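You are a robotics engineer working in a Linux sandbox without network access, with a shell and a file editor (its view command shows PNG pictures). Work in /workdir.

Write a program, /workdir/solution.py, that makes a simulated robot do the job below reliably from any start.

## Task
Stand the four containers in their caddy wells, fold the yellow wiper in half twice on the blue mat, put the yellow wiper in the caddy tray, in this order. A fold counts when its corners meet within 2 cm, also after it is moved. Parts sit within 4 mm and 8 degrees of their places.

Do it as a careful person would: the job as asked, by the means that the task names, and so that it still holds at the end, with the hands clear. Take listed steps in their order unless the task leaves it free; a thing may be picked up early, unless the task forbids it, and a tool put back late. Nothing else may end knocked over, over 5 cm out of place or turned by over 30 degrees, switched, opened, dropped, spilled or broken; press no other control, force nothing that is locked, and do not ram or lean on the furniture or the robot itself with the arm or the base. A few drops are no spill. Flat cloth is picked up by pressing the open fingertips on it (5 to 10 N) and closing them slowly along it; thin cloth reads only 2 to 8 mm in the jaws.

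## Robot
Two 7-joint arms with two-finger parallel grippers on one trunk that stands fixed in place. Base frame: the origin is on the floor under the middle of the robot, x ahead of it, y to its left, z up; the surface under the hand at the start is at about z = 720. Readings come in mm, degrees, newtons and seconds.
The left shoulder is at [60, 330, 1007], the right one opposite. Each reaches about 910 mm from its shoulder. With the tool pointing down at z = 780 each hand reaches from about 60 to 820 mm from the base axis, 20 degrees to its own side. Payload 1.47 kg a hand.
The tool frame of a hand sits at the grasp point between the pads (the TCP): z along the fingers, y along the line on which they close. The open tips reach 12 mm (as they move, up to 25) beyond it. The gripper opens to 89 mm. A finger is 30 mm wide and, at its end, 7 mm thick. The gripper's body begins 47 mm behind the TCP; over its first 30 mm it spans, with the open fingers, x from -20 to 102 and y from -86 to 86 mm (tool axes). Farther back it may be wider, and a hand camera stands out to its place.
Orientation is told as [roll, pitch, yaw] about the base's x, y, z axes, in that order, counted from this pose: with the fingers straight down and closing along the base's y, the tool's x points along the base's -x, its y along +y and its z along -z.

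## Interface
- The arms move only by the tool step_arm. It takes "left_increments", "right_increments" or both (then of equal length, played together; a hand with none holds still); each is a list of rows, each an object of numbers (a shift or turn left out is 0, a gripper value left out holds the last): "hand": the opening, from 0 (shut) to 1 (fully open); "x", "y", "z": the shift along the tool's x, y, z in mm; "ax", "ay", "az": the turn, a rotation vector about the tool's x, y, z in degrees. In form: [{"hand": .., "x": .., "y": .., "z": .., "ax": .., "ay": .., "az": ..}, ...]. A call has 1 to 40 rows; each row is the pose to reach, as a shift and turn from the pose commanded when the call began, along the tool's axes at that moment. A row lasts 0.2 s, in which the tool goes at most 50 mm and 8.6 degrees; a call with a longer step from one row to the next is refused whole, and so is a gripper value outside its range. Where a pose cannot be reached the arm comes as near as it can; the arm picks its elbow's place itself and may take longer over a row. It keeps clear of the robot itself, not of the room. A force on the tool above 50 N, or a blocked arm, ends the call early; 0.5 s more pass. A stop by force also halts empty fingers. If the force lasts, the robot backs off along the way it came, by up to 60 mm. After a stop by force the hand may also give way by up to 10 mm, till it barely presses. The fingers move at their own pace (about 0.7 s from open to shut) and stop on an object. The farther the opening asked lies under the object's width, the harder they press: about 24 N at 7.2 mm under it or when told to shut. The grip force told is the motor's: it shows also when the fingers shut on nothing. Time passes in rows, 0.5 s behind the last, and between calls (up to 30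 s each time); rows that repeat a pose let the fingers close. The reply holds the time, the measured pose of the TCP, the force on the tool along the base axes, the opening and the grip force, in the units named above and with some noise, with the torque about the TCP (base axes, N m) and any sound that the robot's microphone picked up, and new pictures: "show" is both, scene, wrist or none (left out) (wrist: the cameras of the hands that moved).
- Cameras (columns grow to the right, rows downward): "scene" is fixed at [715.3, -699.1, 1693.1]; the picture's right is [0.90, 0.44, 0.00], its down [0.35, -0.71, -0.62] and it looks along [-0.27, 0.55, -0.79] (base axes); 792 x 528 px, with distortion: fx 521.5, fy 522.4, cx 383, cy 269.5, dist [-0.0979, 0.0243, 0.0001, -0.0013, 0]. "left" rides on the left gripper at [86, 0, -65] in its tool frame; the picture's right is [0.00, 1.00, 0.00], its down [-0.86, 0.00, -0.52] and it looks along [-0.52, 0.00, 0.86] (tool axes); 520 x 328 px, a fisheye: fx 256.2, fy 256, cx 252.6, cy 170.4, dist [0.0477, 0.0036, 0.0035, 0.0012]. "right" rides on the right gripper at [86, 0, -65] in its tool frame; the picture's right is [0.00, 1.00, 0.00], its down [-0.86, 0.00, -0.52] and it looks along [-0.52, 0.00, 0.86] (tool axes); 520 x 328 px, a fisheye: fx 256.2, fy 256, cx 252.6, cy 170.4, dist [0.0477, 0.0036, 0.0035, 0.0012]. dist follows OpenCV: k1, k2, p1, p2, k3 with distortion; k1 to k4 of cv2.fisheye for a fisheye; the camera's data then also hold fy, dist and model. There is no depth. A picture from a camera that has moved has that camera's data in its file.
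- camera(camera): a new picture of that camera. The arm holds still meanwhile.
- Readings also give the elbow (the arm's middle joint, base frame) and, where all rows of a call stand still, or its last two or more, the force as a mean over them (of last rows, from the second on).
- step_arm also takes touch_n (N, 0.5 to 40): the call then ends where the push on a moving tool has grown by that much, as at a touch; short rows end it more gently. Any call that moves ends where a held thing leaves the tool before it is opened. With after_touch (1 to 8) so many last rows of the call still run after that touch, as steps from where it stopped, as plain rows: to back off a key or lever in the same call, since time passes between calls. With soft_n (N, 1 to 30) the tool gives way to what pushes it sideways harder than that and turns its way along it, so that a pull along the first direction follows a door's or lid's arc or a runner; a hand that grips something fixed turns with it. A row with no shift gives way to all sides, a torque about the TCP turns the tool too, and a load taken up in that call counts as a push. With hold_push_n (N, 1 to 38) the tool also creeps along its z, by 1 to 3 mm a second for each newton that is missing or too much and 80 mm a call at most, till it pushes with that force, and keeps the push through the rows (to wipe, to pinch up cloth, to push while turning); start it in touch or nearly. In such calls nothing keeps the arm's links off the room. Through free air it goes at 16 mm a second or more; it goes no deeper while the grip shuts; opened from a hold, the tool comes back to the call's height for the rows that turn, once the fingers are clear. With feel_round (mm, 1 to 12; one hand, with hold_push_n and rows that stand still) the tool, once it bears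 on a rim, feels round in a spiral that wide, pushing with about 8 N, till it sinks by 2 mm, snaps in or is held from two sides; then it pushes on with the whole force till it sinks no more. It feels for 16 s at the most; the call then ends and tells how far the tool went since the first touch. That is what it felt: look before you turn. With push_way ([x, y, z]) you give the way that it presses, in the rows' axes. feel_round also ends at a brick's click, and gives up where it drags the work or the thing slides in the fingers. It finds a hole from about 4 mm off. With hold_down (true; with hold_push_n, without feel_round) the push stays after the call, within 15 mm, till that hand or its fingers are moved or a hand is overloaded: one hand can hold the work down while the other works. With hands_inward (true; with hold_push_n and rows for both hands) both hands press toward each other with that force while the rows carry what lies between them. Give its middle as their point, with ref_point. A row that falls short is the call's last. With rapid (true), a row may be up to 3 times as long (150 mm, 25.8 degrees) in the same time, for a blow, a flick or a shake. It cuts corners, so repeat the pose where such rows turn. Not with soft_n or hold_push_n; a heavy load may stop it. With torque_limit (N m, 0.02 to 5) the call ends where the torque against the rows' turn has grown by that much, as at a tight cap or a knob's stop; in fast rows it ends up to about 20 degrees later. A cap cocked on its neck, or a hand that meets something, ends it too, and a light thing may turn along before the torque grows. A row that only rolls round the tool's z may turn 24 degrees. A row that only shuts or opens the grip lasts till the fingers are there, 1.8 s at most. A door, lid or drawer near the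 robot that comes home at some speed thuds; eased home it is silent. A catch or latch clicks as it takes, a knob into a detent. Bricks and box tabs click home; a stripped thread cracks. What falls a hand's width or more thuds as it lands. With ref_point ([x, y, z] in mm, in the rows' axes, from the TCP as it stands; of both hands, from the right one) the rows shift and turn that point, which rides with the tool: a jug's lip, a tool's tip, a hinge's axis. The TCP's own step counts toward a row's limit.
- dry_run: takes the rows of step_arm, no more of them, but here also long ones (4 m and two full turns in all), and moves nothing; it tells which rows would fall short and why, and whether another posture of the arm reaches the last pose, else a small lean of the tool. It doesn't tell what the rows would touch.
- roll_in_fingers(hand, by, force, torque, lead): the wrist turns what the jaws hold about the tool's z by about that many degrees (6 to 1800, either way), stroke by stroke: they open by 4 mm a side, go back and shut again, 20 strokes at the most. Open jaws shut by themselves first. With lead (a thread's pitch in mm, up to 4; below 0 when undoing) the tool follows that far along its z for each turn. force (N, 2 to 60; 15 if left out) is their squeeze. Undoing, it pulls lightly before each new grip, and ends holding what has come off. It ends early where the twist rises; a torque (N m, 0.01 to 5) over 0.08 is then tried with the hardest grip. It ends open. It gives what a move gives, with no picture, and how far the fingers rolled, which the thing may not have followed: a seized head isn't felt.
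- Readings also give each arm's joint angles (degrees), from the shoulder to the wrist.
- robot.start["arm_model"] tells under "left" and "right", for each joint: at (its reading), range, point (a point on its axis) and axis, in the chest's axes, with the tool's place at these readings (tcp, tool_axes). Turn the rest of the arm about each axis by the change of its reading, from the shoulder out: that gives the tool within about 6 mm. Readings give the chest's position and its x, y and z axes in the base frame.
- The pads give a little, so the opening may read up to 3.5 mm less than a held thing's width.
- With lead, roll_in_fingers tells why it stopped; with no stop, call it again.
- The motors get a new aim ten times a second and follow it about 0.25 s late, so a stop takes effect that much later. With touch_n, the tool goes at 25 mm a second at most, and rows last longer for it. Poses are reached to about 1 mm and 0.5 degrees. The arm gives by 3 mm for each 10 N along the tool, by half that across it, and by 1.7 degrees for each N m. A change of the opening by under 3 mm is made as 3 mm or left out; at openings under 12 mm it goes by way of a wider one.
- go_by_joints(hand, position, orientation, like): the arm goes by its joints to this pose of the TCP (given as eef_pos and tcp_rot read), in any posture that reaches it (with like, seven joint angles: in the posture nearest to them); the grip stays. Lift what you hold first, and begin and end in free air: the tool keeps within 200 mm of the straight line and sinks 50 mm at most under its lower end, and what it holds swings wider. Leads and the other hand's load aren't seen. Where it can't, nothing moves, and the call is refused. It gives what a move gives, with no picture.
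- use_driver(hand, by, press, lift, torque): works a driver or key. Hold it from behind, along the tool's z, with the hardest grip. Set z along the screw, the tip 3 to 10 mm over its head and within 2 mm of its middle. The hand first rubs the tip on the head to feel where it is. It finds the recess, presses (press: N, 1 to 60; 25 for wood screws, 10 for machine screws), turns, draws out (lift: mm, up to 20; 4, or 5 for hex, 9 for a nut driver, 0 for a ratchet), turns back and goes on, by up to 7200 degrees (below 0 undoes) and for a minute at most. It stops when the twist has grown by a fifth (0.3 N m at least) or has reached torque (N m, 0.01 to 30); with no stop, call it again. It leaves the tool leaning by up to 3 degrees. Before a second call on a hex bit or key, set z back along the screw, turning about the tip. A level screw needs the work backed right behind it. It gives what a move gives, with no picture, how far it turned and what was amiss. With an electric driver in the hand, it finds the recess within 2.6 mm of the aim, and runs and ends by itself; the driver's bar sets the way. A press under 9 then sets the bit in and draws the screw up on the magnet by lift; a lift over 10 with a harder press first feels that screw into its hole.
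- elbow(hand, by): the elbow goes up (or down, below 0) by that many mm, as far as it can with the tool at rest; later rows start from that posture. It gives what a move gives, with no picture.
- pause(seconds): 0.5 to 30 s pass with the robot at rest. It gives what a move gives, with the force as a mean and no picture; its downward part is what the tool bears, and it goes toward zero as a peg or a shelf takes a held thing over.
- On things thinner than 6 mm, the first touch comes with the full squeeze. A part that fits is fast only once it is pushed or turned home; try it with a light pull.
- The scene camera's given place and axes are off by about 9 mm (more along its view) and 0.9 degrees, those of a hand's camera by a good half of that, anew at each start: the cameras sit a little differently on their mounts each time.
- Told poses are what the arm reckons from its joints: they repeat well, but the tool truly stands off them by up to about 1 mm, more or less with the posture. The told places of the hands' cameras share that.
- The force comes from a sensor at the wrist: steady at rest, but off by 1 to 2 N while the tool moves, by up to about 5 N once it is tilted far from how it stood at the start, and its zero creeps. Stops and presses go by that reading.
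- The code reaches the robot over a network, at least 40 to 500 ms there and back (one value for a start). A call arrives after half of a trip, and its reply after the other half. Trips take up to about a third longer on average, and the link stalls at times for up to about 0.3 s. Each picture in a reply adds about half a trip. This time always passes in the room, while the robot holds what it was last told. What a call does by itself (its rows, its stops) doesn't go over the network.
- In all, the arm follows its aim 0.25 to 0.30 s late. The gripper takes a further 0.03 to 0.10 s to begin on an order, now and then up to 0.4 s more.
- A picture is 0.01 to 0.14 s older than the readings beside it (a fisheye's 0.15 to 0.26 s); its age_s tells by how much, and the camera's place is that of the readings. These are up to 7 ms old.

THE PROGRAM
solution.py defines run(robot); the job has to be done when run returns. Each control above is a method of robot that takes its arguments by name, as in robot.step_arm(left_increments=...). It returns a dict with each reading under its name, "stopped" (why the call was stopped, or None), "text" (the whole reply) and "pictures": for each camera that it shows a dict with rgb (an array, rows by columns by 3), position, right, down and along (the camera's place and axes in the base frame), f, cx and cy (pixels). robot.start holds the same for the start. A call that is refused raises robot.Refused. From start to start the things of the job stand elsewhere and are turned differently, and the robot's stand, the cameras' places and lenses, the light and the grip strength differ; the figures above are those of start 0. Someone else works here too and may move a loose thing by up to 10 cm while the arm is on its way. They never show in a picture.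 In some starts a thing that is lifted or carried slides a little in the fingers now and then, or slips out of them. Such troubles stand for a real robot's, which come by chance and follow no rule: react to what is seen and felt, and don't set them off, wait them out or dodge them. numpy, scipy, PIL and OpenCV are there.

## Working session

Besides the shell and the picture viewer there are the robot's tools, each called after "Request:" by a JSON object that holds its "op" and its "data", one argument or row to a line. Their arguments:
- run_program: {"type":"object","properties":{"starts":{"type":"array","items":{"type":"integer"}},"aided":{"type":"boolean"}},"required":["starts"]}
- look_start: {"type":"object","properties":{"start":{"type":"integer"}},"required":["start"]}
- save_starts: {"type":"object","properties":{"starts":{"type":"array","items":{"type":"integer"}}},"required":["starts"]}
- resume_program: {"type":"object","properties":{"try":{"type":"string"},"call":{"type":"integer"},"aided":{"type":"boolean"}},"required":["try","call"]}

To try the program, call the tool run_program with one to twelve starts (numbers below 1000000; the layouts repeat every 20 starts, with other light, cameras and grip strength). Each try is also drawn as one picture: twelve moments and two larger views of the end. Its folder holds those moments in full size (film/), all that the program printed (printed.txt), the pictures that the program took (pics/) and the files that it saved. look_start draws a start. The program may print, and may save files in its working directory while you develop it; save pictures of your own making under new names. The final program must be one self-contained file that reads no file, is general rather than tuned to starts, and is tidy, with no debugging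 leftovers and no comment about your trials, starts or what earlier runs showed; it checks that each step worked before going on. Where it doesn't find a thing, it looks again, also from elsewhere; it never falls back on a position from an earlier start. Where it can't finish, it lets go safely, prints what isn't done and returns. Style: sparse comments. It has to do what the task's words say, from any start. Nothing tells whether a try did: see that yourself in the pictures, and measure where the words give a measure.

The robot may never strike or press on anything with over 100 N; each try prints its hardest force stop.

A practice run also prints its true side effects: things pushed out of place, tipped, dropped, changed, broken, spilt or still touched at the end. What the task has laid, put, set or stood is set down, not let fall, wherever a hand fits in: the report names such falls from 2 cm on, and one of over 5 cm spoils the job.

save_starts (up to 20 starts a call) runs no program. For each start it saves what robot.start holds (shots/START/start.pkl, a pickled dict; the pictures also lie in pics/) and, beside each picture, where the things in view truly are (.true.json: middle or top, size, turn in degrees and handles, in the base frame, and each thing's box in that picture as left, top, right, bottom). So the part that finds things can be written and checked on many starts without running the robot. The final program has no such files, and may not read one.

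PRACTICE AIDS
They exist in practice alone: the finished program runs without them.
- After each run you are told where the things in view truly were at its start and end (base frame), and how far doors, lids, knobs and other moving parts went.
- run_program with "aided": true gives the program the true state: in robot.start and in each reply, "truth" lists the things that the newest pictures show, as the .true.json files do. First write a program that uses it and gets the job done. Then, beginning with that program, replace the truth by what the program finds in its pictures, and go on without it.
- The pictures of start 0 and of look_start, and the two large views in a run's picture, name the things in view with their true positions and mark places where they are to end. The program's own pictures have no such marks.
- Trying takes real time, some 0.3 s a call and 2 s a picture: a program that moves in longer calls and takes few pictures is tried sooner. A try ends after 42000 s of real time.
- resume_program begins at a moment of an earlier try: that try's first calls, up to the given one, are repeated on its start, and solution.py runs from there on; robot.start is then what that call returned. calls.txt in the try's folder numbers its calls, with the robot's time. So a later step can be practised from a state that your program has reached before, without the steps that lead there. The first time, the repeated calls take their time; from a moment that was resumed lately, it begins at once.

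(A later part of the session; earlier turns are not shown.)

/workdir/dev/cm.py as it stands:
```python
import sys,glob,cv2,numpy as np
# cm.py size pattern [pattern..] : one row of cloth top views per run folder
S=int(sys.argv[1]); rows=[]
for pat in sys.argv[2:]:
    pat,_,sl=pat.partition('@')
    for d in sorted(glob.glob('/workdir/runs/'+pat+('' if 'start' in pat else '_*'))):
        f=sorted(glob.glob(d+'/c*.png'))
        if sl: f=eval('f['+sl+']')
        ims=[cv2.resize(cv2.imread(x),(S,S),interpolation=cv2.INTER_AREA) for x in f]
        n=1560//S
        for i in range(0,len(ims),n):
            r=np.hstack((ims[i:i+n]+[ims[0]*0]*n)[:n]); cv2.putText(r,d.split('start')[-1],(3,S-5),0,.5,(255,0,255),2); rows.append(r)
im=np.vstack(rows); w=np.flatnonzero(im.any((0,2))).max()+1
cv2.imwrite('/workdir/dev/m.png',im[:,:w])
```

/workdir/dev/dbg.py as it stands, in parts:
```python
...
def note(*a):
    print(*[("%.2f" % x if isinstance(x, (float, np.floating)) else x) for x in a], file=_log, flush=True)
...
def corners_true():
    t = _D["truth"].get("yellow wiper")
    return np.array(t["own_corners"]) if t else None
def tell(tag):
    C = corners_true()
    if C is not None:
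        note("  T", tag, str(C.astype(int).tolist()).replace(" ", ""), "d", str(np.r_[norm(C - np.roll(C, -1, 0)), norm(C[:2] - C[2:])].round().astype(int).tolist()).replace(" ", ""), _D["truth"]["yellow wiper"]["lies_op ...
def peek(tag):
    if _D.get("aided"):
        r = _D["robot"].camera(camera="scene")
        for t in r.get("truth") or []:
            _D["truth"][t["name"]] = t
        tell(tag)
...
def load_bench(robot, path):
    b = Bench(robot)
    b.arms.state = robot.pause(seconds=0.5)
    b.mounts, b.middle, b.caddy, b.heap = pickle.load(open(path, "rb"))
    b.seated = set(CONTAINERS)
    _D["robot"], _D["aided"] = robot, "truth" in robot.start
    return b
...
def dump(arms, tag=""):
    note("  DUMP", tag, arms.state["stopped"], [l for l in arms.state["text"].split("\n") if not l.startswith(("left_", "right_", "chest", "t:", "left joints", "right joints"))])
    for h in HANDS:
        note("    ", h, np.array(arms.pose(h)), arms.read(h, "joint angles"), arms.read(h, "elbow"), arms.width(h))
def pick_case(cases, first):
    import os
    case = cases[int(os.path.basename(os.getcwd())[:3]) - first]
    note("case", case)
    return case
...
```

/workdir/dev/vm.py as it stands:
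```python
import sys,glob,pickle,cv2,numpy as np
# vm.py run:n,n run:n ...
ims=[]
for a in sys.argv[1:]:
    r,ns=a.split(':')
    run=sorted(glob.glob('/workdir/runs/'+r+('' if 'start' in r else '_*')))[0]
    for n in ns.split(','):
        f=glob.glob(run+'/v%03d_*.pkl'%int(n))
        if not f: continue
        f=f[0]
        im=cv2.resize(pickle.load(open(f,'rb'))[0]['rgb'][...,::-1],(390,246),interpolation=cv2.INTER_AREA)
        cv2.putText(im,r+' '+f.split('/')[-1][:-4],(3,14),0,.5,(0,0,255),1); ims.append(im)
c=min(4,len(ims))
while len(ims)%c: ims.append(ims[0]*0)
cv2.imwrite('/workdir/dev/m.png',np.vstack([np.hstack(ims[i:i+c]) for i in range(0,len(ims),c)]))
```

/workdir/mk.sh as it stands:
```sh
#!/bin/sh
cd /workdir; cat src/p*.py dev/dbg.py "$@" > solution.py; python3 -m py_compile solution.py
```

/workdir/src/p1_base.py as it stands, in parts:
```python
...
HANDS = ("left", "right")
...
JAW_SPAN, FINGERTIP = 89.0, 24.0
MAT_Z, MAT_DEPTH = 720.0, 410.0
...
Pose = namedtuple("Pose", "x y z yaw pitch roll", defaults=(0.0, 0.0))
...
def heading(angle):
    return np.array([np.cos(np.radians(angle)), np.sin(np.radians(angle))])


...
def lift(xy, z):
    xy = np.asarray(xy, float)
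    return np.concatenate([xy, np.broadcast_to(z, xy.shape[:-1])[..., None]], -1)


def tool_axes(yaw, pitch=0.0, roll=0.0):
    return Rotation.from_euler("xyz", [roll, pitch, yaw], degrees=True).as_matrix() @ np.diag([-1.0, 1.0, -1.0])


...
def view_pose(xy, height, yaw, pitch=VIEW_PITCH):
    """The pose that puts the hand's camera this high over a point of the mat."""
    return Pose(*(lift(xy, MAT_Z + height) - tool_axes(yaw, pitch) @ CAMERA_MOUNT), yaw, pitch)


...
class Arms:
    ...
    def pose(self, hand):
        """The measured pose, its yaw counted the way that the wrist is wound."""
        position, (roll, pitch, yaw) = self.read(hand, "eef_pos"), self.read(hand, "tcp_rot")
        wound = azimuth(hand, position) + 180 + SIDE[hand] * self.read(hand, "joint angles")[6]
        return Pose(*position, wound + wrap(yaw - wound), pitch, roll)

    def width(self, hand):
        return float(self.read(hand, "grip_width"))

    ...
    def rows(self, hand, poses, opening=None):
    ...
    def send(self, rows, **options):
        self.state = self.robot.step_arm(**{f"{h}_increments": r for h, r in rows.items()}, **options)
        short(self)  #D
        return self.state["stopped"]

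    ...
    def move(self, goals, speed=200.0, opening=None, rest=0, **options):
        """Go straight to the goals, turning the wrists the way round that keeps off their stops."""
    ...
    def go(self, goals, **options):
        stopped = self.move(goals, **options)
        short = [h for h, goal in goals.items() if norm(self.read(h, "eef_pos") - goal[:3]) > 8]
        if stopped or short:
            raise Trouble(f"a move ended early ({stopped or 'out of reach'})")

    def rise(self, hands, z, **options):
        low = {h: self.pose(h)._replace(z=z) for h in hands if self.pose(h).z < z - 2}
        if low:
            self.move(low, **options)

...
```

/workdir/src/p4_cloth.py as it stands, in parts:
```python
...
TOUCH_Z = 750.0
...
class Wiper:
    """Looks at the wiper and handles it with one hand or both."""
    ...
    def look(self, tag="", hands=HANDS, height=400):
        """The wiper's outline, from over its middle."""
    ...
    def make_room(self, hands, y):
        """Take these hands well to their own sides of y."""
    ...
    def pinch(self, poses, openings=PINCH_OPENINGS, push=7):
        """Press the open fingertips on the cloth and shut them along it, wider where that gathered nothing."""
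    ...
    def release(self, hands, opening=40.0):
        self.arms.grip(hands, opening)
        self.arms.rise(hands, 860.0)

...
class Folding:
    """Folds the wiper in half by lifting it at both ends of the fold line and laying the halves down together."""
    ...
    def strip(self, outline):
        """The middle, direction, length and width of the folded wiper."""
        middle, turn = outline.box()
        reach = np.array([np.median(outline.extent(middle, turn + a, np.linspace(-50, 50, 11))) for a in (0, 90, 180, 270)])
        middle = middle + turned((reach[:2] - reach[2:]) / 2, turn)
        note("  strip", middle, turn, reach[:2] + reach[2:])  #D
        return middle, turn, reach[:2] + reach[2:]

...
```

Request:
{"op": "resume_program", "data": {
  "try": "062_start4",
  "call": 216,
  "aided": true
}}

```text
start 4: the program ran to its end; ended at 442 s after 20 calls; force stops 0; side effects: wk wiper is still touched; picture: runs/063_start4/film.png
truly, at the start (base frame, mm): rinse bottle middle [343.0, 574.0, 790.0], turned -36.0 degrees; swab canister middle [376.0, 434.0, 773.0], turned 156.0 degrees; duster can middle [426.0, 246.0, 782.0], turned -12.0 degrees; lens fluid vial middle [636.0, 189.0, 764.0], turned 6.0 degrees; yellow wiper middle [407.0, 59.0, 734.0], its own corners [[439.0, 111.0, 721.0], [511.0, 81.0, 739.0], [327.0, -43.0, 721.0], [357.0, 141.0, 721.0]], 33% lying open; blue mat top [480.0, 70.0, 720.0], turned -90.0 degrees; caddy tray top [420.0, -240.0, 724.0], turned -90.0 degrees; wipe-down caddy middle [456.0, -240.0, 737.0], turned -90.0 degrees; laser line leaflet middle [791.0, 50.0, 853.0], turned 90.0 degrees
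truly, at the end (base frame, mm): rinse bottle middle [561.0, -158.0, 794.0], turned -37.0 degrees; swab canister middle [560.0, -335.0, 777.0], turned 156.0 degrees; duster can middle [561.0, -276.0, 786.0], turned -11.0 degrees; lens fluid vial middle [560.0, -220.0, 768.0], turned 7.0 degrees; yellow wiper middle [379.0, 211.0, 754.0], its own corners [[434.0, 271.0, 722.0], [417.0, 283.0, 723.0], [426.0, 287.0, 724.0], [428.0, 289.0, 726.0]], 17% lying open; blue mat top [480.0, 70.0, 720.0], turned -90.0 degrees; caddy tray top [420.0, -240.0, 724.0], turned -90.0 degrees; laser line leaflet middle [791.0, 50.0, 853.0], turned 90.0 degrees; wipe-down caddy middle [456.0, -240.0, 737.0], turned -90.0 degrees
```

```bash
cd /workdir && cat runs/063*/log.txt; python3 dev/cm.py 390 063
```

```text
case {'path': ((250, 135, 0), (220, 90, 10), (140, 80, 20), (0, 14, 25))}
  T v1 once [[599,17,722],[595,19,721],[471,288,721],[474,285,725]] d [5,296,6,296,300,292] 0.52
  strip [469.4 122.4] 24.88 [148.5 297. ]
  pinch 84.00 {'left': (4.9, 23.7, 747.5), 'right': (4.3, 4.6, 746.9)}
  T fold hang [[546,142,754],[533,148,751],[527,166,751],[536,174,774]] d [15,19,26,39,31,35] 0.08
  T fold [[405,324,736],[392,329,733],[387,346,732],[396,355,755]] d [14,18,26,37,29,34] 0.08
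  T fold [[405,321,721],[386,335,721],[394,344,722],[392,356,722]] d [24,12,12,37,26,22] 0.14
  T fold [[425,284,722],[408,296,722],[416,300,724],[419,302,726]] d [21,9,4,19,18,13] 0.16
  SHORT right hand : row 2 (row 2: joint 3, 7 at its end (1 is at the shoulder); short by 16.0 mm and 1.0 degrees) [[447, 200, 810, 205, 0, -21], [332, 161, 816, 385, 0, 20]] t 441.70
TROUBLE Trouble('the hands fell short')
  DUMP  None ['right hand out of reach, approached as far as the arm can: row 2 (row 2: joint 3, 7 at its end (1 is at the shoulder); short by 16.0 mm and 1.0 degrees)']
     left [447.1 199.7 810.  205.1   0.  -21. ] [-31.6  28.   60.5 123.7 -39.6  67.4  78.6] [ 220.9  375.  1253.9] 4.90
     right [331.5 161.  816.2 385.   -0.1  20. ] [-118.3  -23.6  175.1  115.8   34.4   34.5 -175.2] [ 142.  -187.  1255.1] 4.30
```

```bash
cd /workdir && for r in runs/03[5-9]* runs/04[0-35-9]* runs/05*; do echo "== $r $(grep -h '^case' $r/log.txt | sed "s/'path': ([^a-z]*))//" | cut -c1-130)"; grep -h -E "pinch|fold hang" $r/log.txt | tail -2 | cut -c1-120; done
```

```text
== runs/035_start4 case 035_start4 35
pinch 2.90 746.80
== runs/036_start4 case (44, 11, 20, 9)
pinch [(2.9, 747.3, array([-1.4,  0.4, 11.2])), (2.9, 746.3, array([ 0.1,  0.4, 12.2]))]
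== runs/037_start4 case (44, 15, 20, 9)
pinch [(2.9, 747.1, array([ 0.3,  0.8, 13.6])), (4.1, 746.5, array([-0.7, -0.5, 14.4]))]
== runs/038_start4 case (44, 20, 20, 9)
pinch [(3.2, 747.1, array([-1.8,  1.2, 20.2])), (4.1, 746.4, array([ 0.8,  1.2, 19.3]))]
== runs/039_start4 case (60, 7, 20, 9)
pinch [(4.1, 747.4, array([-0.8,  0. ,  7.4])), (4.1, 746.7, array([1.6, 1. , 5.4]))]
== runs/040_start4 case (52, 8, 12, 9)
pinch [(8.7, 748.7, array([-0.2,  0.9,  7.5])), (4.1, 746.6, array([1.2, 0.3, 7.5]))]
== runs/041_start4 case (70, 8, 12, 9)
pinch [(4.1, 747.3, array([-1.2,  0. ,  7.1])), (3.5, 746.6, array([-0.2,  0.3,  9.3]))]
== runs/042_start4 case (86, 8, 12, 9)
pinch [(7.2, 747.8, array([-1.8,  0.5,  9.5])), (8.1, 747.2, array([ 1. , -0.3,  8.9]))]
== runs/043_start4 
  T fold hang [[405,164,734],[409,180,751],[427,174,734],[430,169,734]] d [24,25,6,25,24,29] 0.08
  pinch 44.00 {'right': (4.1, 7.4, 748.0)}
== runs/045_start4 case {'kind': 'worm', 'step': 24, 'z': 750.5}
  pinch 44 {'left': (2.3, 10.5, 746.5)}
  pinch 40 {'right': (3.5, 3.2, 747.2)}
== runs/046_start4 case {'kind': 'worm', 'step': 30, 'z': 750.5}
  pinch 44 {'right': (3.2, 23.9, 746.8)}
== runs/047_start4 case {'kind': 'peel', 'back': 18, 'inset': 6, 'tilt': 0}
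== runs/048_start4 case {'kind': 'plain', 'inset': 4, 'tilt': 8}
== runs/049_start4 
  pinch 44.00 {'left': (2.9, 23.9, 746.7)}
  T fold hang [[414,146,739],[415,162,754],[429,175,755],[442,162,739]] d [22,19,24,32,36,31] 0.08
== runs/050_start4 case ((230, 150, 25), (200, 115, 25), (140, 105, 25), (0, 12, 25))
  pinch 44.00 {'left': (2.3, 20.9, 746.3), 'right': (2.3, 23.2, 746.1)}
  T fold hang [[447,-50,738],[445,-45,740],[439,250,740],[445,244,740]] d [6,295,8,294,300,289] 0.08
== runs/051_start4 case ((180, 150, 45), (0, 22, 45))
  pinch 44.00 {'left': (2.3, 20.9, 746.3), 'right': (2.3, 23.2, 746.1)}
  T fold hang [[447,-50,738],[445,-45,740],[439,250,740],[445,244,740]] d [6,295,8,294,300,289] 0.08
== runs/052_start4 case ((230, 150, 0), (200, 115, 0), (140, 105, 0), (0, 22, 45))
  pinch 44.00 {'left': (2.3, 20.9, 746.3), 'right': (2.3, 23.2, 746.1)}
  T fold hang [[447,-50,738],[445,-45,740],[439,250,740],[445,244,740]] d [6,295,8,294,300,289] 0.08
== runs/053_start4 case {}
  pinch 44.00 {'left': (2.3, 19.4, 746.7)}
== runs/054_start4 case (135, [(('left', 'right'), 44, 8, 9)])
  T pinch 2.9 4.9 [[330,130,721],[335,132,724],[587,202,722],[586,197,721]] d [6,262,5,265,267,259] 0.46
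  T fold hang [[433,91,721],[443,162,741],[455,163,737],[520,108,721]] d [74,13,87,89,77,96] 0.11
== runs/055_start4 case (135, [(['right'], 44, 8, 9), (['left'], 44, 8, 9)])
  T pinch 4.3 3.2 [[335,134,721],[345,138,723],[589,198,722],[587,194,721]] d [11,251,5,259,262,248] 0.44
  T fold hang [[445,161,737],[442,170,756],[470,159,738],[467,161,737]] d [21,35,4,22,25,33] 0.10
== runs/056_start4 case (135, [(['right'], 62, 8, 9), (['left'], 62, 5, 9)])
  T pinch 4.1 3.5 [[339,127,721],[352,135,724],[572,198,722],[571,192,721]] d [16,229,6,241,244,226] 0.41
  T fold hang [[460,133,728],[443,156,759],[460,166,757],[460,162,755]] d [42,20,4,40,44,18] 0.07
== runs/057_start4 case (135, [(('left', 'right'), 32, 8, 5), (('left', 'right'), 32, 5, 5)])
  T pinch 2.9 2.3 [[323,122,721],[333,129,723],[587,201,721],[598,192,721]] d [12,264,14,284,276,272] 0.47
  T fold hang [[435,129,721],[452,157,739],[464,162,739],[543,77,721]] d [37,13,117,120,47,122] 0.12
== runs/058_start4 case {}
  pinch 84.00 {'left': (8.1, 14.4, 747.7), 'right': (4.3, 6.5, 747.0)}
  T fold hang [[457,167,754],[455,173,766],[466,169,754],[467,161,754]] d [14,17,8,12,9,21] 0.06
== runs/059_start4 case {}
  pinch 44.00 {'left': (2.9, 9.9, 746.2), 'right': (2.3, 23.9, 746.3)}
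  T fold hang [[445,-50,737],[443,-46,739],[437,251,739],[442,245,739]] d [5,297,8,295,301,291] 0.07
```

```bash
cd /workdir && cat > dev/m6.py <<'E'
CASES = [dict(kind="centre")]
def side_look(b, spot, yaw=285, back=230, h=200):
    p = view_pose(np.array(spot) - back * heading(yaw), h, yaw, -25)
    b.arms.move({"left": p}, opening=89, rest=2); b.look("left")
def run(robot):
    case = pick_case(CASES, 64)
    b = load_bench(robot, "/workdir/runs/022_start4/bench.pkl"); arms = b.arms
    w = Wiper(b); f = Folding(w); w.spot = np.array([475., 98.])
    try:
        mid, turn, size = f.strip(w.look("once"))
        line = turn + 90
        w.make_room(["left"], mid[1])
        spot = mid - (size[1] / 2 - 14) * heading(line)
        p = Pose(*spot, TOUCH_Z, line)
        w.pinch({"right": p}, (44.,), 8)
        peek("pinched")
        for h, pitch in ((40, 10), (75, 25), (130, 35), (225, 40)):
            tips = lift(spot + 0.3 * h * heading(line), MAT_Z + h)
            arms.go({"right": Pose(*(tips - 24 * tool_axes(line, -pitch)[:, 2]), line, -pitch * 0)}, speed=70)
            side_look(b, mid, 250); tell("h%d" % h)
        w.make_room(["left"], mid[1])
        top = np.array(arms.pose("right")[:2])
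        for ahead, h, lean in ((-170, 225, 0), (-140, 170, 10), (-80, 150, 20), (120, 14, 25)):
            tips = lift(top + ahead * heading(line - 90), MAT_Z + h)
            arms.go({"right": Pose(*(tips - 24 * tool_axes(line, 0, lean)[:, 2]), line, 0, lean)}, speed=80)
            peek("lay")
        w.release(["right"], 22)
        w.look("twice")
    except Exception as t:
        note("TROUBLE", repr(t)); dump(b.arms)
E
./mk.sh dev/m6.py
```

```text
(no output)
```

Request:
{"op": "resume_program", "data": {
  "try": "050_start4",
  "call": 216,
  "aided": true
}}

```text
start 4: the program ran to its end; ended at 443 s after 32 calls; force stops 0; side effects: wk wiper is still touched; picture: runs/064_start4/film.png
truly, at the start (base frame, mm): rinse bottle middle [343.0, 574.0, 790.0], turned -36.0 degrees; swab canister middle [376.0, 434.0, 773.0], turned 156.0 degrees; duster can middle [426.0, 246.0, 782.0], turned -12.0 degrees; lens fluid vial middle [636.0, 189.0, 764.0], turned 6.0 degrees; yellow wiper middle [407.0, 59.0, 734.0], its own corners [[439.0, 111.0, 721.0], [511.0, 81.0, 739.0], [327.0, -43.0, 721.0], [357.0, 141.0, 721.0]], 33% lying open; blue mat top [480.0, 70.0, 720.0], turned -90.0 degrees; caddy tray top [420.0, -240.0, 724.0], turned -90.0 degrees; wipe-down caddy middle [456.0, -240.0, 737.0], turned -90.0 degrees; laser line leaflet middle [791.0, 50.0, 853.0], turned 90.0 degrees
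truly, at the end (base frame, mm): rinse bottle middle [561.0, -158.0, 794.0], turned -37.0 degrees; swab canister middle [560.0, -335.0, 777.0], turned 156.0 degrees; duster can middle [561.0, -276.0, 786.0], turned -11.0 degrees; lens fluid vial middle [560.0, -220.0, 768.0], turned 7.0 degrees; yellow wiper middle [442.0, 103.0, 745.0], its own corners [[338.0, 73.0, 722.0], [352.0, 135.0, 721.0], [361.0, 101.0, 721.0], [353.0, 84.0, 721.0]], 24% lying open; blue mat top [480.0, 70.0, 720.0], turned -90.0 degrees; caddy tray top [420.0, -240.0, 724.0], turned -90.0 degrees; laser line leaflet middle [791.0, 50.0, 853.0], turned 90.0 degrees; wipe-down caddy middle [456.0, -240.0, 737.0], turned -90.0 degrees
```

```bash
cd /workdir && cat runs/064*/log.txt; python3 dev/vm.py 064:1,2,3,4,5,6,7
```

```text
case {'kind': 'centre'}
  T v1 once [[312,127,721],[315,130,724],[601,208,722],[598,202,721]] d [5,296,7,296,300,292] 0.52
  strip [475.6  97.9] 15.35 [298.5 147. ]
  pinch 44.00 {'right': (2.3, 19.4, 746.5)}
  T pinched [[319,107,721],[322,110,724],[605,192,722],[600,187,721]] d [5,295,7,292,298,288] 0.48
  T h40 [[317,107,721],[320,110,724],[603,189,722],[598,185,721]] d [5,294,6,292,298,288] 0.47
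  T h75 [[333,95,721],[338,99,724],[593,177,722],[589,173,721]] d [7,267,6,268,273,262] 0.40
  T h130 [[381,89,721],[384,94,723],[530,158,722],[525,153,721]] d [6,159,7,158,164,153] 0.21
  T h225 [[455,99,748],[434,141,773],[462,130,766],[466,115,756]] d [53,31,18,21,37,45] 0.12
  T lay [[296,55,753],[276,99,777],[302,86,770],[306,71,761]] d [54,30,18,20,36,44] 0.11
  T lay [[303,51,721],[308,109,722],[331,91,721],[325,77,721]] d [58,29,15,34,49,36] 0.12
  T lay [[308,56,722],[323,120,721],[336,95,721],[326,78,721]] d [66,28,20,28,48,42] 0.16
  SHORT right hand : row 10 (row 10: the arm is stretched; short by 15.0 mm and 0.0 degrees) [[400, 448, 980, 250, 0, 0], [519, 102, 815, 105, 0, 23]] t 443.10
TROUBLE Trouble('a move ended early (out of reach)')
  DUMP  None ['right hand out of reach, approached as far as the arm can: row 10 (row 10: the arm is stretched; short by 15.0 mm and 0.0 degrees)']
     left [400.5 447.7 979.6 249.8  -0.1   0.2] [-30.6 -22.1  10.2 136.3   4.4  65.5  46.9] [  11.1  290.  1298. ] 88.70
     right [518.6 101.6 815.1 105.4   0.   22.7] [-131.8  -80.1  118.3   20.3   66.3  111.9  106.2] [ 290.  -143.1 1032.8] 2.00
```

View /workdir/dev/m.png

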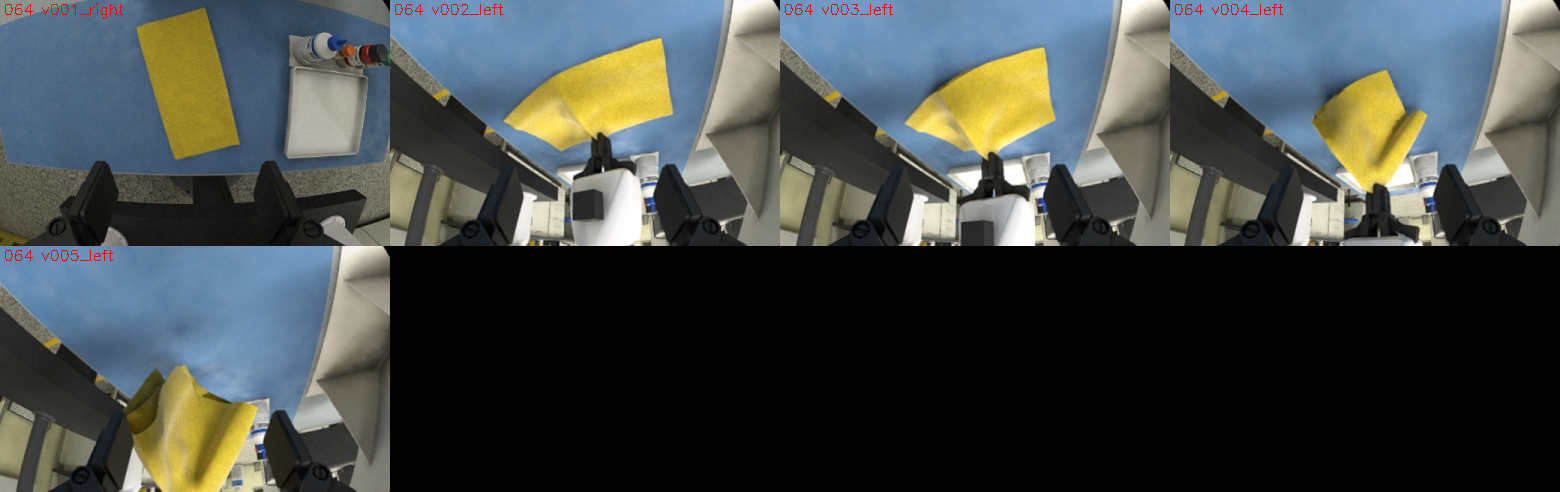

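```bash
cd /workdir && cat > dev/m6.py <<'E'
CASES = [dict(d=38, spine="pinch"), dict(d=26, spine="scoop"), dict(d=20, spine="scoop")]
def tipped(tips, yaw, pitch=0., roll=0.):
    return Pose(*(np.array(tips) - 24 * tool_axes(yaw, pitch, roll)[:, 2]), yaw, pitch, roll)
def scoop(w, hand, edge, out, yaw, d, roll=2.5, push=7):
    arms = w.arms
    s = np.sign(heading(yaw - 90) @ heading(out))
    openings = [d + 7.] * 4 + list(np.arange(d + 2., 11, -5)) + [0.]
    poses = [Pose(*(edge - (d - max(o, 8) / 2) * heading(out)), TOUCH_Z + 2, yaw, 0, s * roll) for o in openings]
    arms.rise([hand], 880.)
    for z, speed in ((880.0, 240), (775.0, 200), (poses[0].z, 80)):
        arms.go({hand: poses[0]._replace(z=z)}, opening=openings[0], speed=speed)
    arms.send({hand: [dict(row, hand=float(o / JAW_SPAN)) for row, o in zip(arms.rows(hand, poses), openings)]}, hold_push_n=push)
    peek("scoop %.1f z %.1f" % (arms.width(hand), arms.pose(hand).z)); w.bench.look(hand)
    return s
def run(robot):
    case = pick_case(CASES, 65)
    b = load_bench(robot, "/workdir/runs/022_start4/bench.pkl"); arms = b.arms
    w = Wiper(b); f = Folding(w); w.spot = np.array([475., 98.])
    try:
        mid, turn, size = np.array([475.6, 97.9]), 15.35, [298.5, 147.]
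        line = turn + 90
        w.make_room(["right"], mid[1])
        s = scoop(w, "left", mid + size[1] / 2 * heading(line), line, line + 90, case["d"])
        L = np.array(arms.pose("left")[:2])
        arms.go({"left": tipped(lift(L, MAT_Z + 10), line + 90, 0, s * 35)}, speed=60)
        if case["spine"] == "pinch":
            w.pinch({"right": Pose(*(mid - (size[1] / 2 - 17) * heading(line)), TOUCH_Z, line)}, (44.,), 8)
            ry, rr = line, 0
        else:
            ry = line + 90
            rr = 20 * scoop(w, "right", mid - size[1] / 2 * heading(line), line + 180, ry, case["d"])
        R = np.array(arms.pose("right")[:2])
        for h in (60, 160):
            arms.go({"left": tipped(lift(L, MAT_Z + h), line + 90, 0, s * 25), "right": tipped(lift(R, MAT_Z + h), ry, 0, rr)}, speed=70)
            b.look("left"); b.look("right"); tell("h%d" % h)
        for ahead, h in ((150, 155), (120, 115), (70, 100), (-70, 14)):
            v = ahead * heading(line - 90)
            arms.go({"left": tipped(lift(L + v, MAT_Z + h), line + 90, 0, s * 25), "right": tipped(lift(R + v, MAT_Z + h), ry, 0, rr)}, speed=70)
        w.release(HANDS, 25)
        w.look("twice")
    except Exception as t:
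        note("TROUBLE", repr(t)); dump(b.arms)
E
./mk.sh dev/m6.py
```

```text
(no output)
```

Request:
{"op": "resume_program", "data": {
  "try": "050_start4",
  "call": 216,
  "aided": true
}}

```text
start 4: the program ran to its end; ended at 451 s after 32 calls; force stops 0; side effects: none; picture: runs/065_start4/film.png
truly, at the start (base frame, mm): rinse bottle middle [343.0, 574.0, 790.0], turned -36.0 degrees; swab canister middle [376.0, 434.0, 773.0], turned 156.0 degrees; duster can middle [426.0, 246.0, 782.0], turned -12.0 degrees; lens fluid vial middle [636.0, 189.0, 764.0], turned 6.0 degrees; yellow wiper middle [407.0, 59.0, 734.0], its own corners [[439.0, 111.0, 721.0], [511.0, 81.0, 739.0], [327.0, -43.0, 721.0], [357.0, 141.0, 721.0]], 33% lying open; blue mat top [480.0, 70.0, 720.0], turned -90.0 degrees; caddy tray top [420.0, -240.0, 724.0], turned -90.0 degrees; wipe-down caddy middle [456.0, -240.0, 737.0], turned -90.0 degrees; laser line leaflet middle [791.0, 50.0, 853.0], turned 90.0 degrees
truly, at the end (base frame, mm): rinse bottle middle [561.0, -158.0, 794.0], turned -37.0 degrees; swab canister middle [560.0, -335.0, 777.0], turned 156.0 degrees; duster can middle [561.0, -276.0, 786.0], turned -11.0 degrees; lens fluid vial middle [560.0, -220.0, 768.0], turned 7.0 degrees; yellow wiper middle [435.0, 100.0, 727.0], its own corners [[375.0, 183.0, 724.0], [369.0, 180.0, 721.0], [495.0, 205.0, 721.0], [512.0, 135.0, 721.0]], 32% lying open; blue mat top [480.0, 70.0, 720.0], turned -90.0 degrees; caddy tray top [420.0, -240.0, 724.0], turned -90.0 degrees
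```

Request:
{"op": "resume_program", "data": {
  "try": "050_start4",
  "call": 216,
  "aided": true
}}

```text
start 4: the program ran to its end; ended at 445 s after 34 calls; force stops 0; side effects: none; picture: runs/066_start4/film.png
truly, at the start (base frame, mm): rinse bottle middle [343.0, 574.0, 790.0], turned -36.0 degrees; swab canister middle [376.0, 434.0, 773.0], turned 156.0 degrees; duster can middle [426.0, 246.0, 782.0], turned -12.0 degrees; lens fluid vial middle [636.0, 189.0, 764.0], turned 6.0 degrees; yellow wiper middle [407.0, 59.0, 734.0], its own corners [[439.0, 111.0, 721.0], [511.0, 81.0, 739.0], [327.0, -43.0, 721.0], [357.0, 141.0, 721.0]], 33% lying open; blue mat top [480.0, 70.0, 720.0], turned -90.0 degrees; caddy tray top [420.0, -240.0, 724.0], turned -90.0 degrees; wipe-down caddy middle [456.0, -240.0, 737.0], turned -90.0 degrees; laser line leaflet middle [791.0, 50.0, 853.0], turned 90.0 degrees
truly, at the end (base frame, mm): rinse bottle middle [561.0, -158.0, 794.0], turned -37.0 degrees; swab canister middle [560.0, -335.0, 777.0], turned 156.0 degrees; duster can middle [561.0, -276.0, 786.0], turned -11.0 degrees; lens fluid vial middle [560.0, -220.0, 768.0], turned 7.0 degrees; yellow wiper middle [466.0, 75.0, 730.0], its own corners [[483.0, 30.0, 721.0], [424.0, 185.0, 723.0], [528.0, 192.0, 721.0], [552.0, 78.0, 729.0]], 36% lying open; blue mat top [480.0, 70.0, 720.0], turned -90.0 degrees; caddy tray top [420.0, -240.0, 724.0], turned -90.0 degrees
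```

```bash
cd /workdir && cat runs/06[56]*/log.txt; python3 dev/vm.py 065:1,2,3,4,5,6,7 066:1,2,3,4,5,6,7,8
```

```text
case {'d': 38, 'spine': 'pinch'}
  T scoop 7.2 z 746.6 [[339,152,721],[341,153,724],[588,210,722],[587,204,721]] d [4,253,6,253,256,251] 0.45
  pinch 44.00 {'right': (2.0, 18.3, 746.6)}
  T h60 [[377,169,729],[375,163,726],[576,201,721],[571,187,721]] d [7,205,15,195,202,198] 0.35
  T h160 [[401,182,827],[398,175,821],[475,186,772],[472,122,721]] d [10,92,82,141,92,135] 0.16
  T v6 twice [[375,183,724],[369,180,721],[495,205,721],[512,135,721]] d [7,128,72,145,122,150] 0.32
case {'d': 26, 'spine': 'scoop'}
  T scoop 2.9 z 746.7 [[314,130,721],[332,145,723],[588,216,721],[595,203,721]] d [24,266,15,290,287,269] 0.49
  T scoop 4.9 z 746.4 [[314,129,721],[328,145,722],[585,217,721],[592,204,721]] d [21,267,15,288,285,271] 0.47
  T h60 [[315,122,721],[360,164,721],[583,205,721],[592,192,721]] d [62,227,16,286,281,234] 0.43
  T h160 [[409,17,721],[441,168,785],[498,155,755],[555,55,721]] d [167,66,120,151,168,173] 0.23
  T v7 twice [[483,30,721],[424,185,723],[528,192,721],[552,78,729]] d [166,104,117,84,168,167] 0.36
```

View /workdir/dev/m.png

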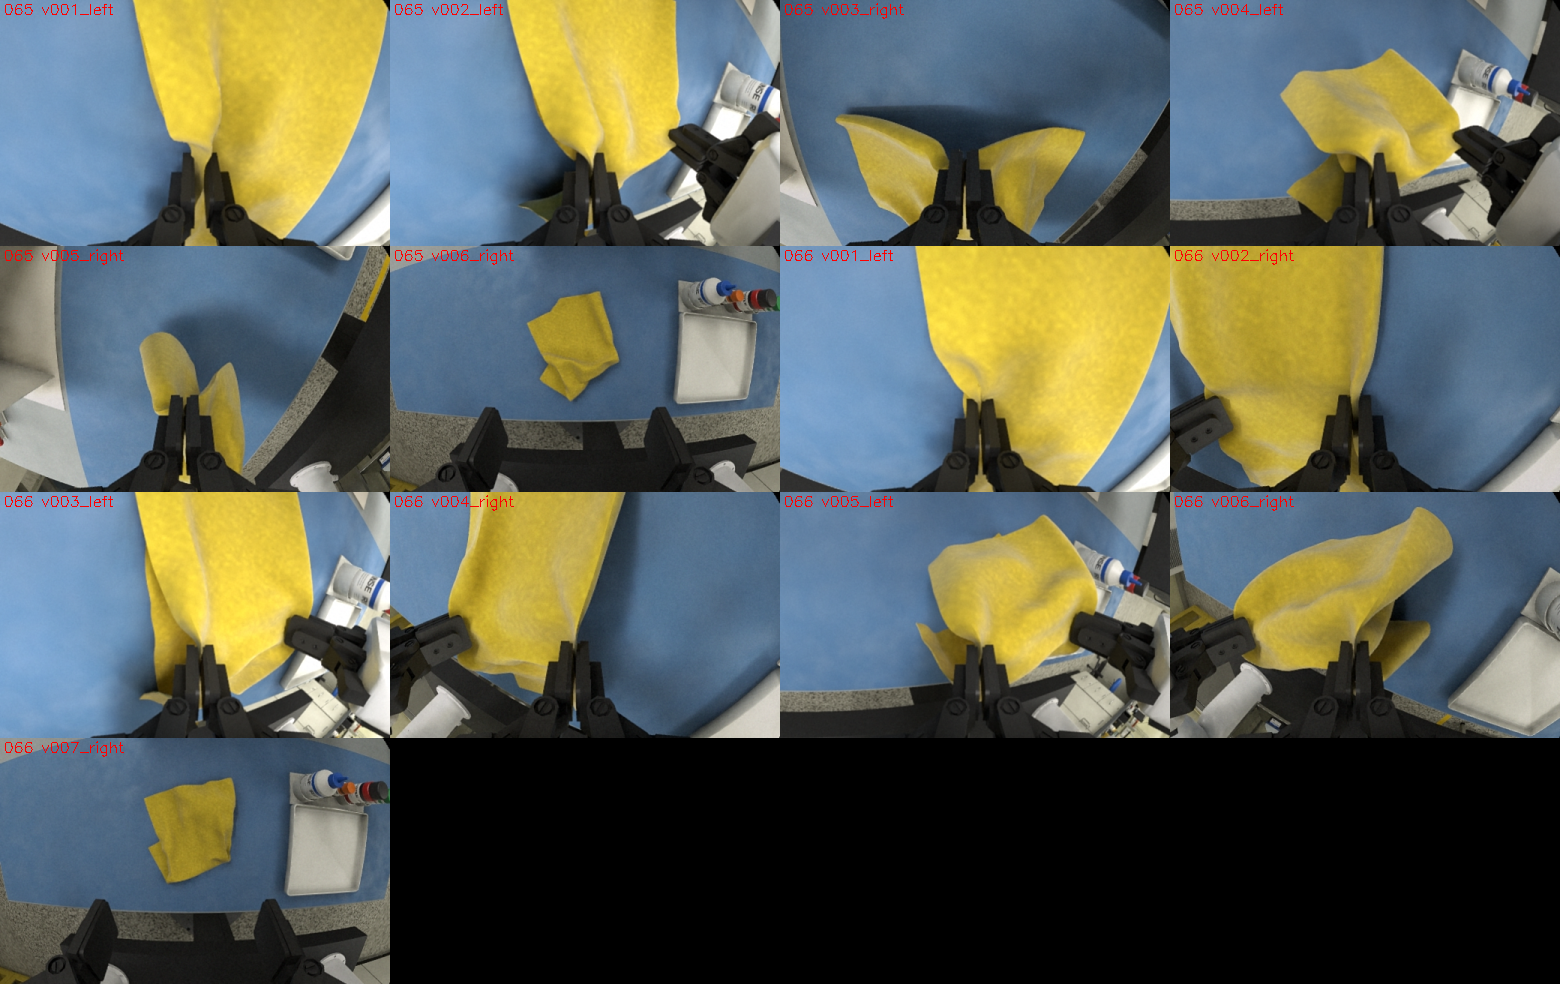

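```bash
cd /workdir && ls runs | tr '\n' ' ' | cut -c1-1500; for i in 3 4 5 6 7 8 9 10 11 12 13 14; do echo "--- e$i"; grep -v '^\s*$' dev/e$i.py | head -12 | cut -c1-150; done | head -130
```

```text
002_start0 003_start5 004_start5 005_start5 006_start5 007_start5 008_start5 009_start5 010_start5 011_start5 012_start7 013_start5 014_start5 015_start5 016_start5 017_start5 018_start0 018_start13 018_start14 018_start2 018_start6 018_start7 019_start0 019_start6 020_start0 021_start1 021_start13 021_start17 021_start19 021_start2 021_start6 022_start1 022_start13 022_start14 022_start4 022_start5 022_start6 023_start13 024_start5 025_start5 026_start5 027_start5 028_start6 029_start6 030_start6 031_start4 032_start4 033_start4 034_start4 035_start4 036_start4 037_start4 038_start4 039_start4 040_start4 041_start4 042_start4 043_start4 044_start0 044_start1 044_start10 044_start11 044_start13 044_start2 044_start3 044_start5 044_start6 044_start7 044_start8 044_start9 045_start4 046_start4 047_start4 048_start4 049_start4 050_start4 051_start4 052_start4 053_start4 054_start4 055_start4 056_start4 057_start4 058_start4 059_start4 060_start4 061_start4 062_start4 063_start4 064_start4 065_start4 066_start4 
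--- e3
def run(robot):
    b = Bot(robot)
    w = b.thing("yellow wiper", robot.start)
    C = np.array(w["own_corners"])[:, :2]
    joints(b, "left", [400, 150, 950], 270); b.note()
    joints(b, "right", [400, -200, 950], 90); b.note()
    e = C[3] - C[2]; e /= np.linalg.norm(e)
    n = np.array([e[1], -e[0]])
    a = np.degrees(np.arctan2(n[1], n[0]))
    pinch(b, "right", C[2] + e * 10 + n * 14, 90 + a, o=.35)
    b.snap("right")
    p, R = b.pose("right")
--- e4
def lay(b, x0, x1, ys, ztop=1050, zend=752, n=16):
    b.move({h: ([x0, y, ztop + 10], down(yw)) for h, (y, yw) in ys.items()}, speed=150)
    ps = {h: [(np.array([x0 + (x1 - x0) * s, y, ztop + (zend - ztop) * min(1, s / .92)]), down(yw)) for s in np.arange(1, n + 1) / n] for h, (y, yw) i
    b.play(ps)
def run(robot):
    b = Bot(robot)
    b.r = robot.pause(seconds=.5)
    ys = {"left": (90, -90), "right": (-95, 90)}
    lay(b, 650, 330, ys); b.note()
    cloth(b)
    grip(b, ys, .4)
    b.move({h: ([330, y, 800], down(yw)) for h, (y, yw) in ys.items()})
--- e5
def run(robot):
    b = Bot(robot)
    b.r = robot.pause(seconds=.5)
    C = cloth(b)[:, :2]
    e = C[0] - C[3]; e /= np.linalg.norm(e)
    a = np.degrees(np.arctan2(e[1], e[0])); n = U(a - 90)
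    L, R = C[0] - e * 14 + n * 27, C[3] + e * 14 + n * 27
    joints(b, "left", [L[0], L[1], 950], a)
    joints(b, "right", [R[0], R[1], 900], a + 180); b.note()
    G = {"left": (L, a), "right": (R, a + 180)}
    b.move({h: ([xy[0], xy[1], 800], down(yaw)) for h, (xy, yaw) in G.items()}, hand=.5)
    for o in (.5, .6, .7):
--- e6
def run(robot):
    b = Bot(robot)
    b.r = robot.pause(seconds=.5)
    C = cloth(b)[:, :2]
    L, R = C[1] + [-25, -12], C[2] + [-25, 12]
    b.move({"left": ([L[0], L[1], 900], down(90)), "right": ([R[0], R[1], 900], down(-90))})
    if not pinch_retry(b, {"left": (L, 90), "right": (R, -90)}): return
    cloth(b)
    T = {"left": C[0] + [35, -5], "right": C[3] + [35, 5]}
    S = {"left": L, "right": R}
    yw = {"left": 90, "right": -90}
    ps = {h: [] for h in T}
--- e7
def run(robot):
    b = Bot(robot)
    b.r = robot.pause(seconds=.5)
    C = cloth(b)[:, :2]
    H = ["left", "right"]
    spread(b, {"left": [-30, 0], "right": [-30, 0]})
    cloth(b); b.snap("left"); b.snap("right")
    up(b, H, 830)
    C = cloth(b)[:, :2]
    L, R = (C[0] + C[1]) / 2 + [0, -14], (C[2] + C[3]) / 2 + [0, 14]
    b.move({"left": ([L[0], L[1], 900], down(90)), "right": ([R[0], R[1], 900], down(-90))}); b.snap("left"); b.snap("right")
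    if not pinch_retry(b, {"left": (L, 90), "right": (R, -90)}, os=(.6, .7)): return
--- e8
def run(robot):
    b = Bot(robot)
    b.r = robot.pause(seconds=.5)
    C = cloth(b)[:, :2]
    h = "right"; H = [h]
    b.move({"left": ([520, 330, 980], down(90))})
    S = np.array([540, (C[0, 1] + C[1, 1] + C[2, 1] + C[3, 1]) / 4])
    b.move({h: (np.r_[S, 900], down(-5))}); b.snap(h)
    if not pinch_retry(b, {h: (S, -5)}, os=(.7, .8)): return
    cloth(b); b.snap(h)
    b.move({h: (np.r_[S, 895], down(-5))}, speed=100); b.note()
    cloth(b); b.snap(h)
--- e9
def run(robot):
    b = Bot(robot)
    joints(b, "left", [450, 120, 960], 270)
    joints(b, "right", [450, -120, 960], 90)
    m = np.array([450., 0.])
    for an in (90, 45):
        b.move({"left": (np.r_[m + U(an) * 100, 930], down(an + 180)), "right": (np.r_[m - U(an) * 100, 930], down(an))}, hand=.6)
        for d in (160, 150, 140, 130, 120, 110, 100):
            b.move({"left": (np.r_[m + U(an) * d / 2, 930], down(an + 180)), "right": (np.r_[m - U(an) * d / 2, 930], down(an))}, speed=40, touch_n=5)
            L, R = b.pose("left")[0], b.pose("right")[0]
            print(an, d, np.linalg.norm(L - R).round(1), b.r["left_force"], b.r["left_tcp_rot"], b.r["right_tcp_rot"], b.r["left_joint angles"][6], b.
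            if d == 140: b.snap("scene"); b.snap("left")
--- e10
def run(robot):
    b = Bot(robot)
    b.r = robot.pause(seconds=.5)
    C = cloth(b)[:, :2]
    e = unit(C[1] - C[2]); an = ang(e); n = U(an + 90)
    G = {"left": (C[1] - e * 14 + n * 27, an), "right": (C[2] + e * 14 + n * 27, an + 180)}
    b.move({h: (np.r_[xy, 850], down(y)) for h, (xy, y) in G.items()})
    if not pinch_retry(b, G): return
    s = state(b)
    sweep(b, s, [np.array([400, -10]), 90, s[2] - 4, 1060], 12)
    stretch(b)
    cloth(b); b.snap("left")
--- e11
def foldlay(b, G, m_end, an_end, dirn, out, o, half=146):
    b.move({h: (np.r_[xy, 830], down(y)) for h, (xy, y) in G.items()})
    if not pinch_retry(b, G, os=o): return False
    cloth(b, "pinched")
    s = state(b)
    s = sweep(b, s, [s[0], s[1], s[2], 745 + half + 12], 8, out)
    u = U(an_end + 90) * dirn
    s = sweep(b, s, [m_end - u * 165, an_end, s[2], s[3]], max(6, int(abs(an_end - s[1]) / 5)), out)
    cloth(b, "hanging")
    sweep(b, s, [m_end, an_end, s[2], 754], 14, out, zf=lambda t: min(1, t / .95))
    cloth(b, "laid")
    grip(b, H2, .4)
--- e12
def run(robot):
    b = Bot(robot)
    b.r = robot.pause(seconds=.5)
    C = cloth(b)[:, :2]
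    for rnd in range(3):
        far = rnd % 2 == 0
        idx = (1, 2) if far else (0, 3)
        sg = 1 if far else -1
        an = ang(C[idx[0]] - C[idx[1]])
        k = (45 * sg, 180 - 45 * sg)
        D = {"left": U(an - 45 * sg), "right": U(an - 135 * sg)}
        G = {h: (C[i] - D[h] * 36, an + kk) for h, i, kk in zip(H2, idx, k)}
```

```bash
cd /workdir && cat > dev/m7.py <<'E'
CASES = [[(10, 56, 0), (20, 76, 0)], [(15, 44, -4), (5, 46, 0)]]
def tipped(tips, yaw, pitch=0., roll=0.):
    return Pose(*(np.array(tips) - 24 * tool_axes(yaw, pitch, roll)[:, 2]), yaw, pitch, roll)
def run(robot):
    case = pick_case(CASES, 67)
    b = load_bench(robot, "/workdir/runs/022_start4/bench.pkl"); arms = b.arms
    w = Wiper(b); f = Folding(w); w.spot = np.array([475., 98.])
    try:
        w.make_room(["right"], 98)
        peek("start")
        for (s, o, pitch), ids, out in zip(case, ((2, 3), (0, 1)), (60, 150)):
            tip = corners_true()[list(ids), :2].mean(0)
            spot = tip - s * heading(out)
            yaw = out + 180 if out == 60 else out
            p = tipped(lift(spot, 726), yaw, pitch if out == 60 else -pitch)
            note("spot", spot)
            try:
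                w.pinch({"left": p}, (float(o),), 5)
            except Trouble as t:
                note("none")
            b.look("left"); tell("pinched")
            arms.go({"left": p._replace(z=810)}, speed=70)
            b.look("left"); tell("up")
            arms.go({"left": Pose(*(p[:2] + 12 * heading(out)), 750, *p[3:])}, speed=70)
            w.release(["left"], 50)
            b.look("left"); tell("released")
        w.look("end")
    except Exception as t:
        note("TROUBLE", repr(t)); dump(b.arms)
E
./mk.sh dev/m7.py
```

```text
(no output)
```

Request:
{"op": "resume_program", "data": {
  "try": "050_start4",
  "call": 216,
  "aided": true
}}

```text
start 4: the program ran to its end; ended at 446 s after 32 calls; force stops 0; side effects: none; picture: runs/067_start4/film.png
truly, at the start (base frame, mm): rinse bottle middle [343.0, 574.0, 790.0], turned -36.0 degrees; swab canister middle [376.0, 434.0, 773.0], turned 156.0 degrees; duster can middle [426.0, 246.0, 782.0], turned -12.0 degrees; lens fluid vial middle [636.0, 189.0, 764.0], turned 6.0 degrees; yellow wiper middle [407.0, 59.0, 734.0], its own corners [[439.0, 111.0, 721.0], [511.0, 81.0, 739.0], [327.0, -43.0, 721.0], [357.0, 141.0, 721.0]], 33% lying open; blue mat top [480.0, 70.0, 720.0], turned -90.0 degrees; caddy tray top [420.0, -240.0, 724.0], turned -90.0 degrees; wipe-down caddy middle [456.0, -240.0, 737.0], turned -90.0 degrees; laser line leaflet middle [791.0, 50.0, 853.0], turned 90.0 degrees
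truly, at the end (base frame, mm): rinse bottle middle [561.0, -158.0, 794.0], turned -37.0 degrees; swab canister middle [560.0, -335.0, 777.0], turned 156.0 degrees; duster can middle [561.0, -276.0, 786.0], turned -11.0 degrees; lens fluid vial middle [560.0, -220.0, 768.0], turned 7.0 degrees; yellow wiper middle [463.0, 125.0, 726.0], its own corners [[314.0, 142.0, 722.0], [316.0, 151.0, 734.0], [587.0, 228.0, 726.0], [576.0, 222.0, 721.0]], 46% lying open; blue mat top [480.0, 70.0, 720.0], turned -90.0 degrees; caddy tray top [420.0, -240.0, 724.0], turned -90.0 degrees
```

Request:
{"op": "resume_program", "data": {
  "try": "050_start4",
  "call": 216,
  "aided": true
}}

```text
start 4: the program ran to its end; ended at 445 s after 32 calls; force stops 0; side effects: none; picture: runs/068_start4/film.png
truly, at the start (base frame, mm): rinse bottle middle [343.0, 574.0, 790.0], turned -36.0 degrees; swab canister middle [376.0, 434.0, 773.0], turned 156.0 degrees; duster can middle [426.0, 246.0, 782.0], turned -12.0 degrees; lens fluid vial middle [636.0, 189.0, 764.0], turned 6.0 degrees; yellow wiper middle [407.0, 59.0, 734.0], its own corners [[439.0, 111.0, 721.0], [511.0, 81.0, 739.0], [327.0, -43.0, 721.0], [357.0, 141.0, 721.0]], 33% lying open; blue mat top [480.0, 70.0, 720.0], turned -90.0 degrees; caddy tray top [420.0, -240.0, 724.0], turned -90.0 degrees; wipe-down caddy middle [456.0, -240.0, 737.0], turned -90.0 degrees; laser line leaflet middle [791.0, 50.0, 853.0], turned 90.0 degrees
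truly, at the end (base frame, mm): rinse bottle middle [561.0, -158.0, 794.0], turned -37.0 degrees; swab canister middle [560.0, -335.0, 777.0], turned 156.0 degrees; duster can middle [561.0, -276.0, 786.0], turned -11.0 degrees; lens fluid vial middle [560.0, -220.0, 768.0], turned 7.0 degrees; yellow wiper middle [472.0, 120.0, 723.0], its own corners [[318.0, 150.0, 731.0], [316.0, 145.0, 729.0], [595.0, 228.0, 726.0], [595.0, 222.0, 721.0]], 51% lying open; blue mat top [480.0, 70.0, 720.0], turned -90.0 degrees; caddy tray top [420.0, -240.0, 724.0], turned -90.0 degrees
```

```bash
cd /workdir && cat runs/06[78]*/log.txt; python3 dev/vm.py 067:1,2,3,4,5,6,7,7 068:1,2,3,4,5,6,7
```

```text
case [(10, 56, 0), (20, 76, 0)]
  T start [[312,127,721],[315,130,724],[601,208,722],[598,202,721]] d [5,296,7,296,300,292] 0.52
spot [594.5 196.3]
  pinch 56.00 {'left': (3.2, 24.0, 745.1)}
  T pinched [[322,136,721],[334,150,723],[603,208,727],[595,195,721]] d [19,275,16,279,290,265] 0.47
  T up [[333,139,721],[344,154,723],[601,208,788],[592,194,781]] d [19,271,18,271,285,258] 0.44
  T released [[333,139,721],[344,154,723],[619,223,733],[610,211,722]] d [19,284,19,286,298,272] 0.50
spot [355.8 136.5]
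  pinch 76.00 {'left': (4.3, 23.6, 746.9)}
  T pinched [[340,149,726],[353,140,745],[609,227,726],[598,220,721]] d [25,271,14,268,280,259] 0.45
  T up [[335,148,787],[350,142,806],[586,228,724],[576,222,721]] d [25,264,12,261,271,254] 0.40
  T released [[314,142,722],[316,151,734],[587,228,726],[576,222,721]] d [15,282,13,274,286,270] 0.46
  T v7 end [[314,142,722],[316,151,734],[587,228,726],[576,222,721]] d [15,282,13,274,286,270] 0.46
case [(15, 44, -4), (5, 46, 0)]
  T start [[312,127,721],[315,130,724],[601,208,722],[598,202,721]] d [5,296,7,296,300,292] 0.52
spot [592. 192.]
  pinch 44.00 {'left': (3.5, 23.7, 745.8)}
  T pinched [[326,139,721],[330,142,724],[603,209,739],[601,203,721]] d [6,282,19,282,286,278] 0.47
  T up [[337,145,721],[341,148,724],[601,212,800],[599,206,781]] d [6,278,20,276,284,271] 0.44
  T released [[337,144,721],[341,148,724],[610,227,730],[615,212,726]] d [6,280,16,286,285,281] 0.50
spot [343.3 143.5]
  pinch 46.00 {'left': (3.2, 7.5, 746.1)}
  T pinched [[339,147,727],[342,144,725],[610,227,727],[611,221,721]] d [5,281,9,282,283,280] 0.48
  T up [[336,148,790],[339,145,788],[595,228,725],[595,222,721]] d [5,276,7,278,279,276] 0.46
  T released [[318,150,731],[316,145,729],[595,228,726],[595,222,721]] d [6,291,8,286,288,290] 0.51
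  T v7 end [[318,150,731],[316,145,729],[595,228,726],[595,222,721]] d [6,291,8,286,288,290] 0.51
```

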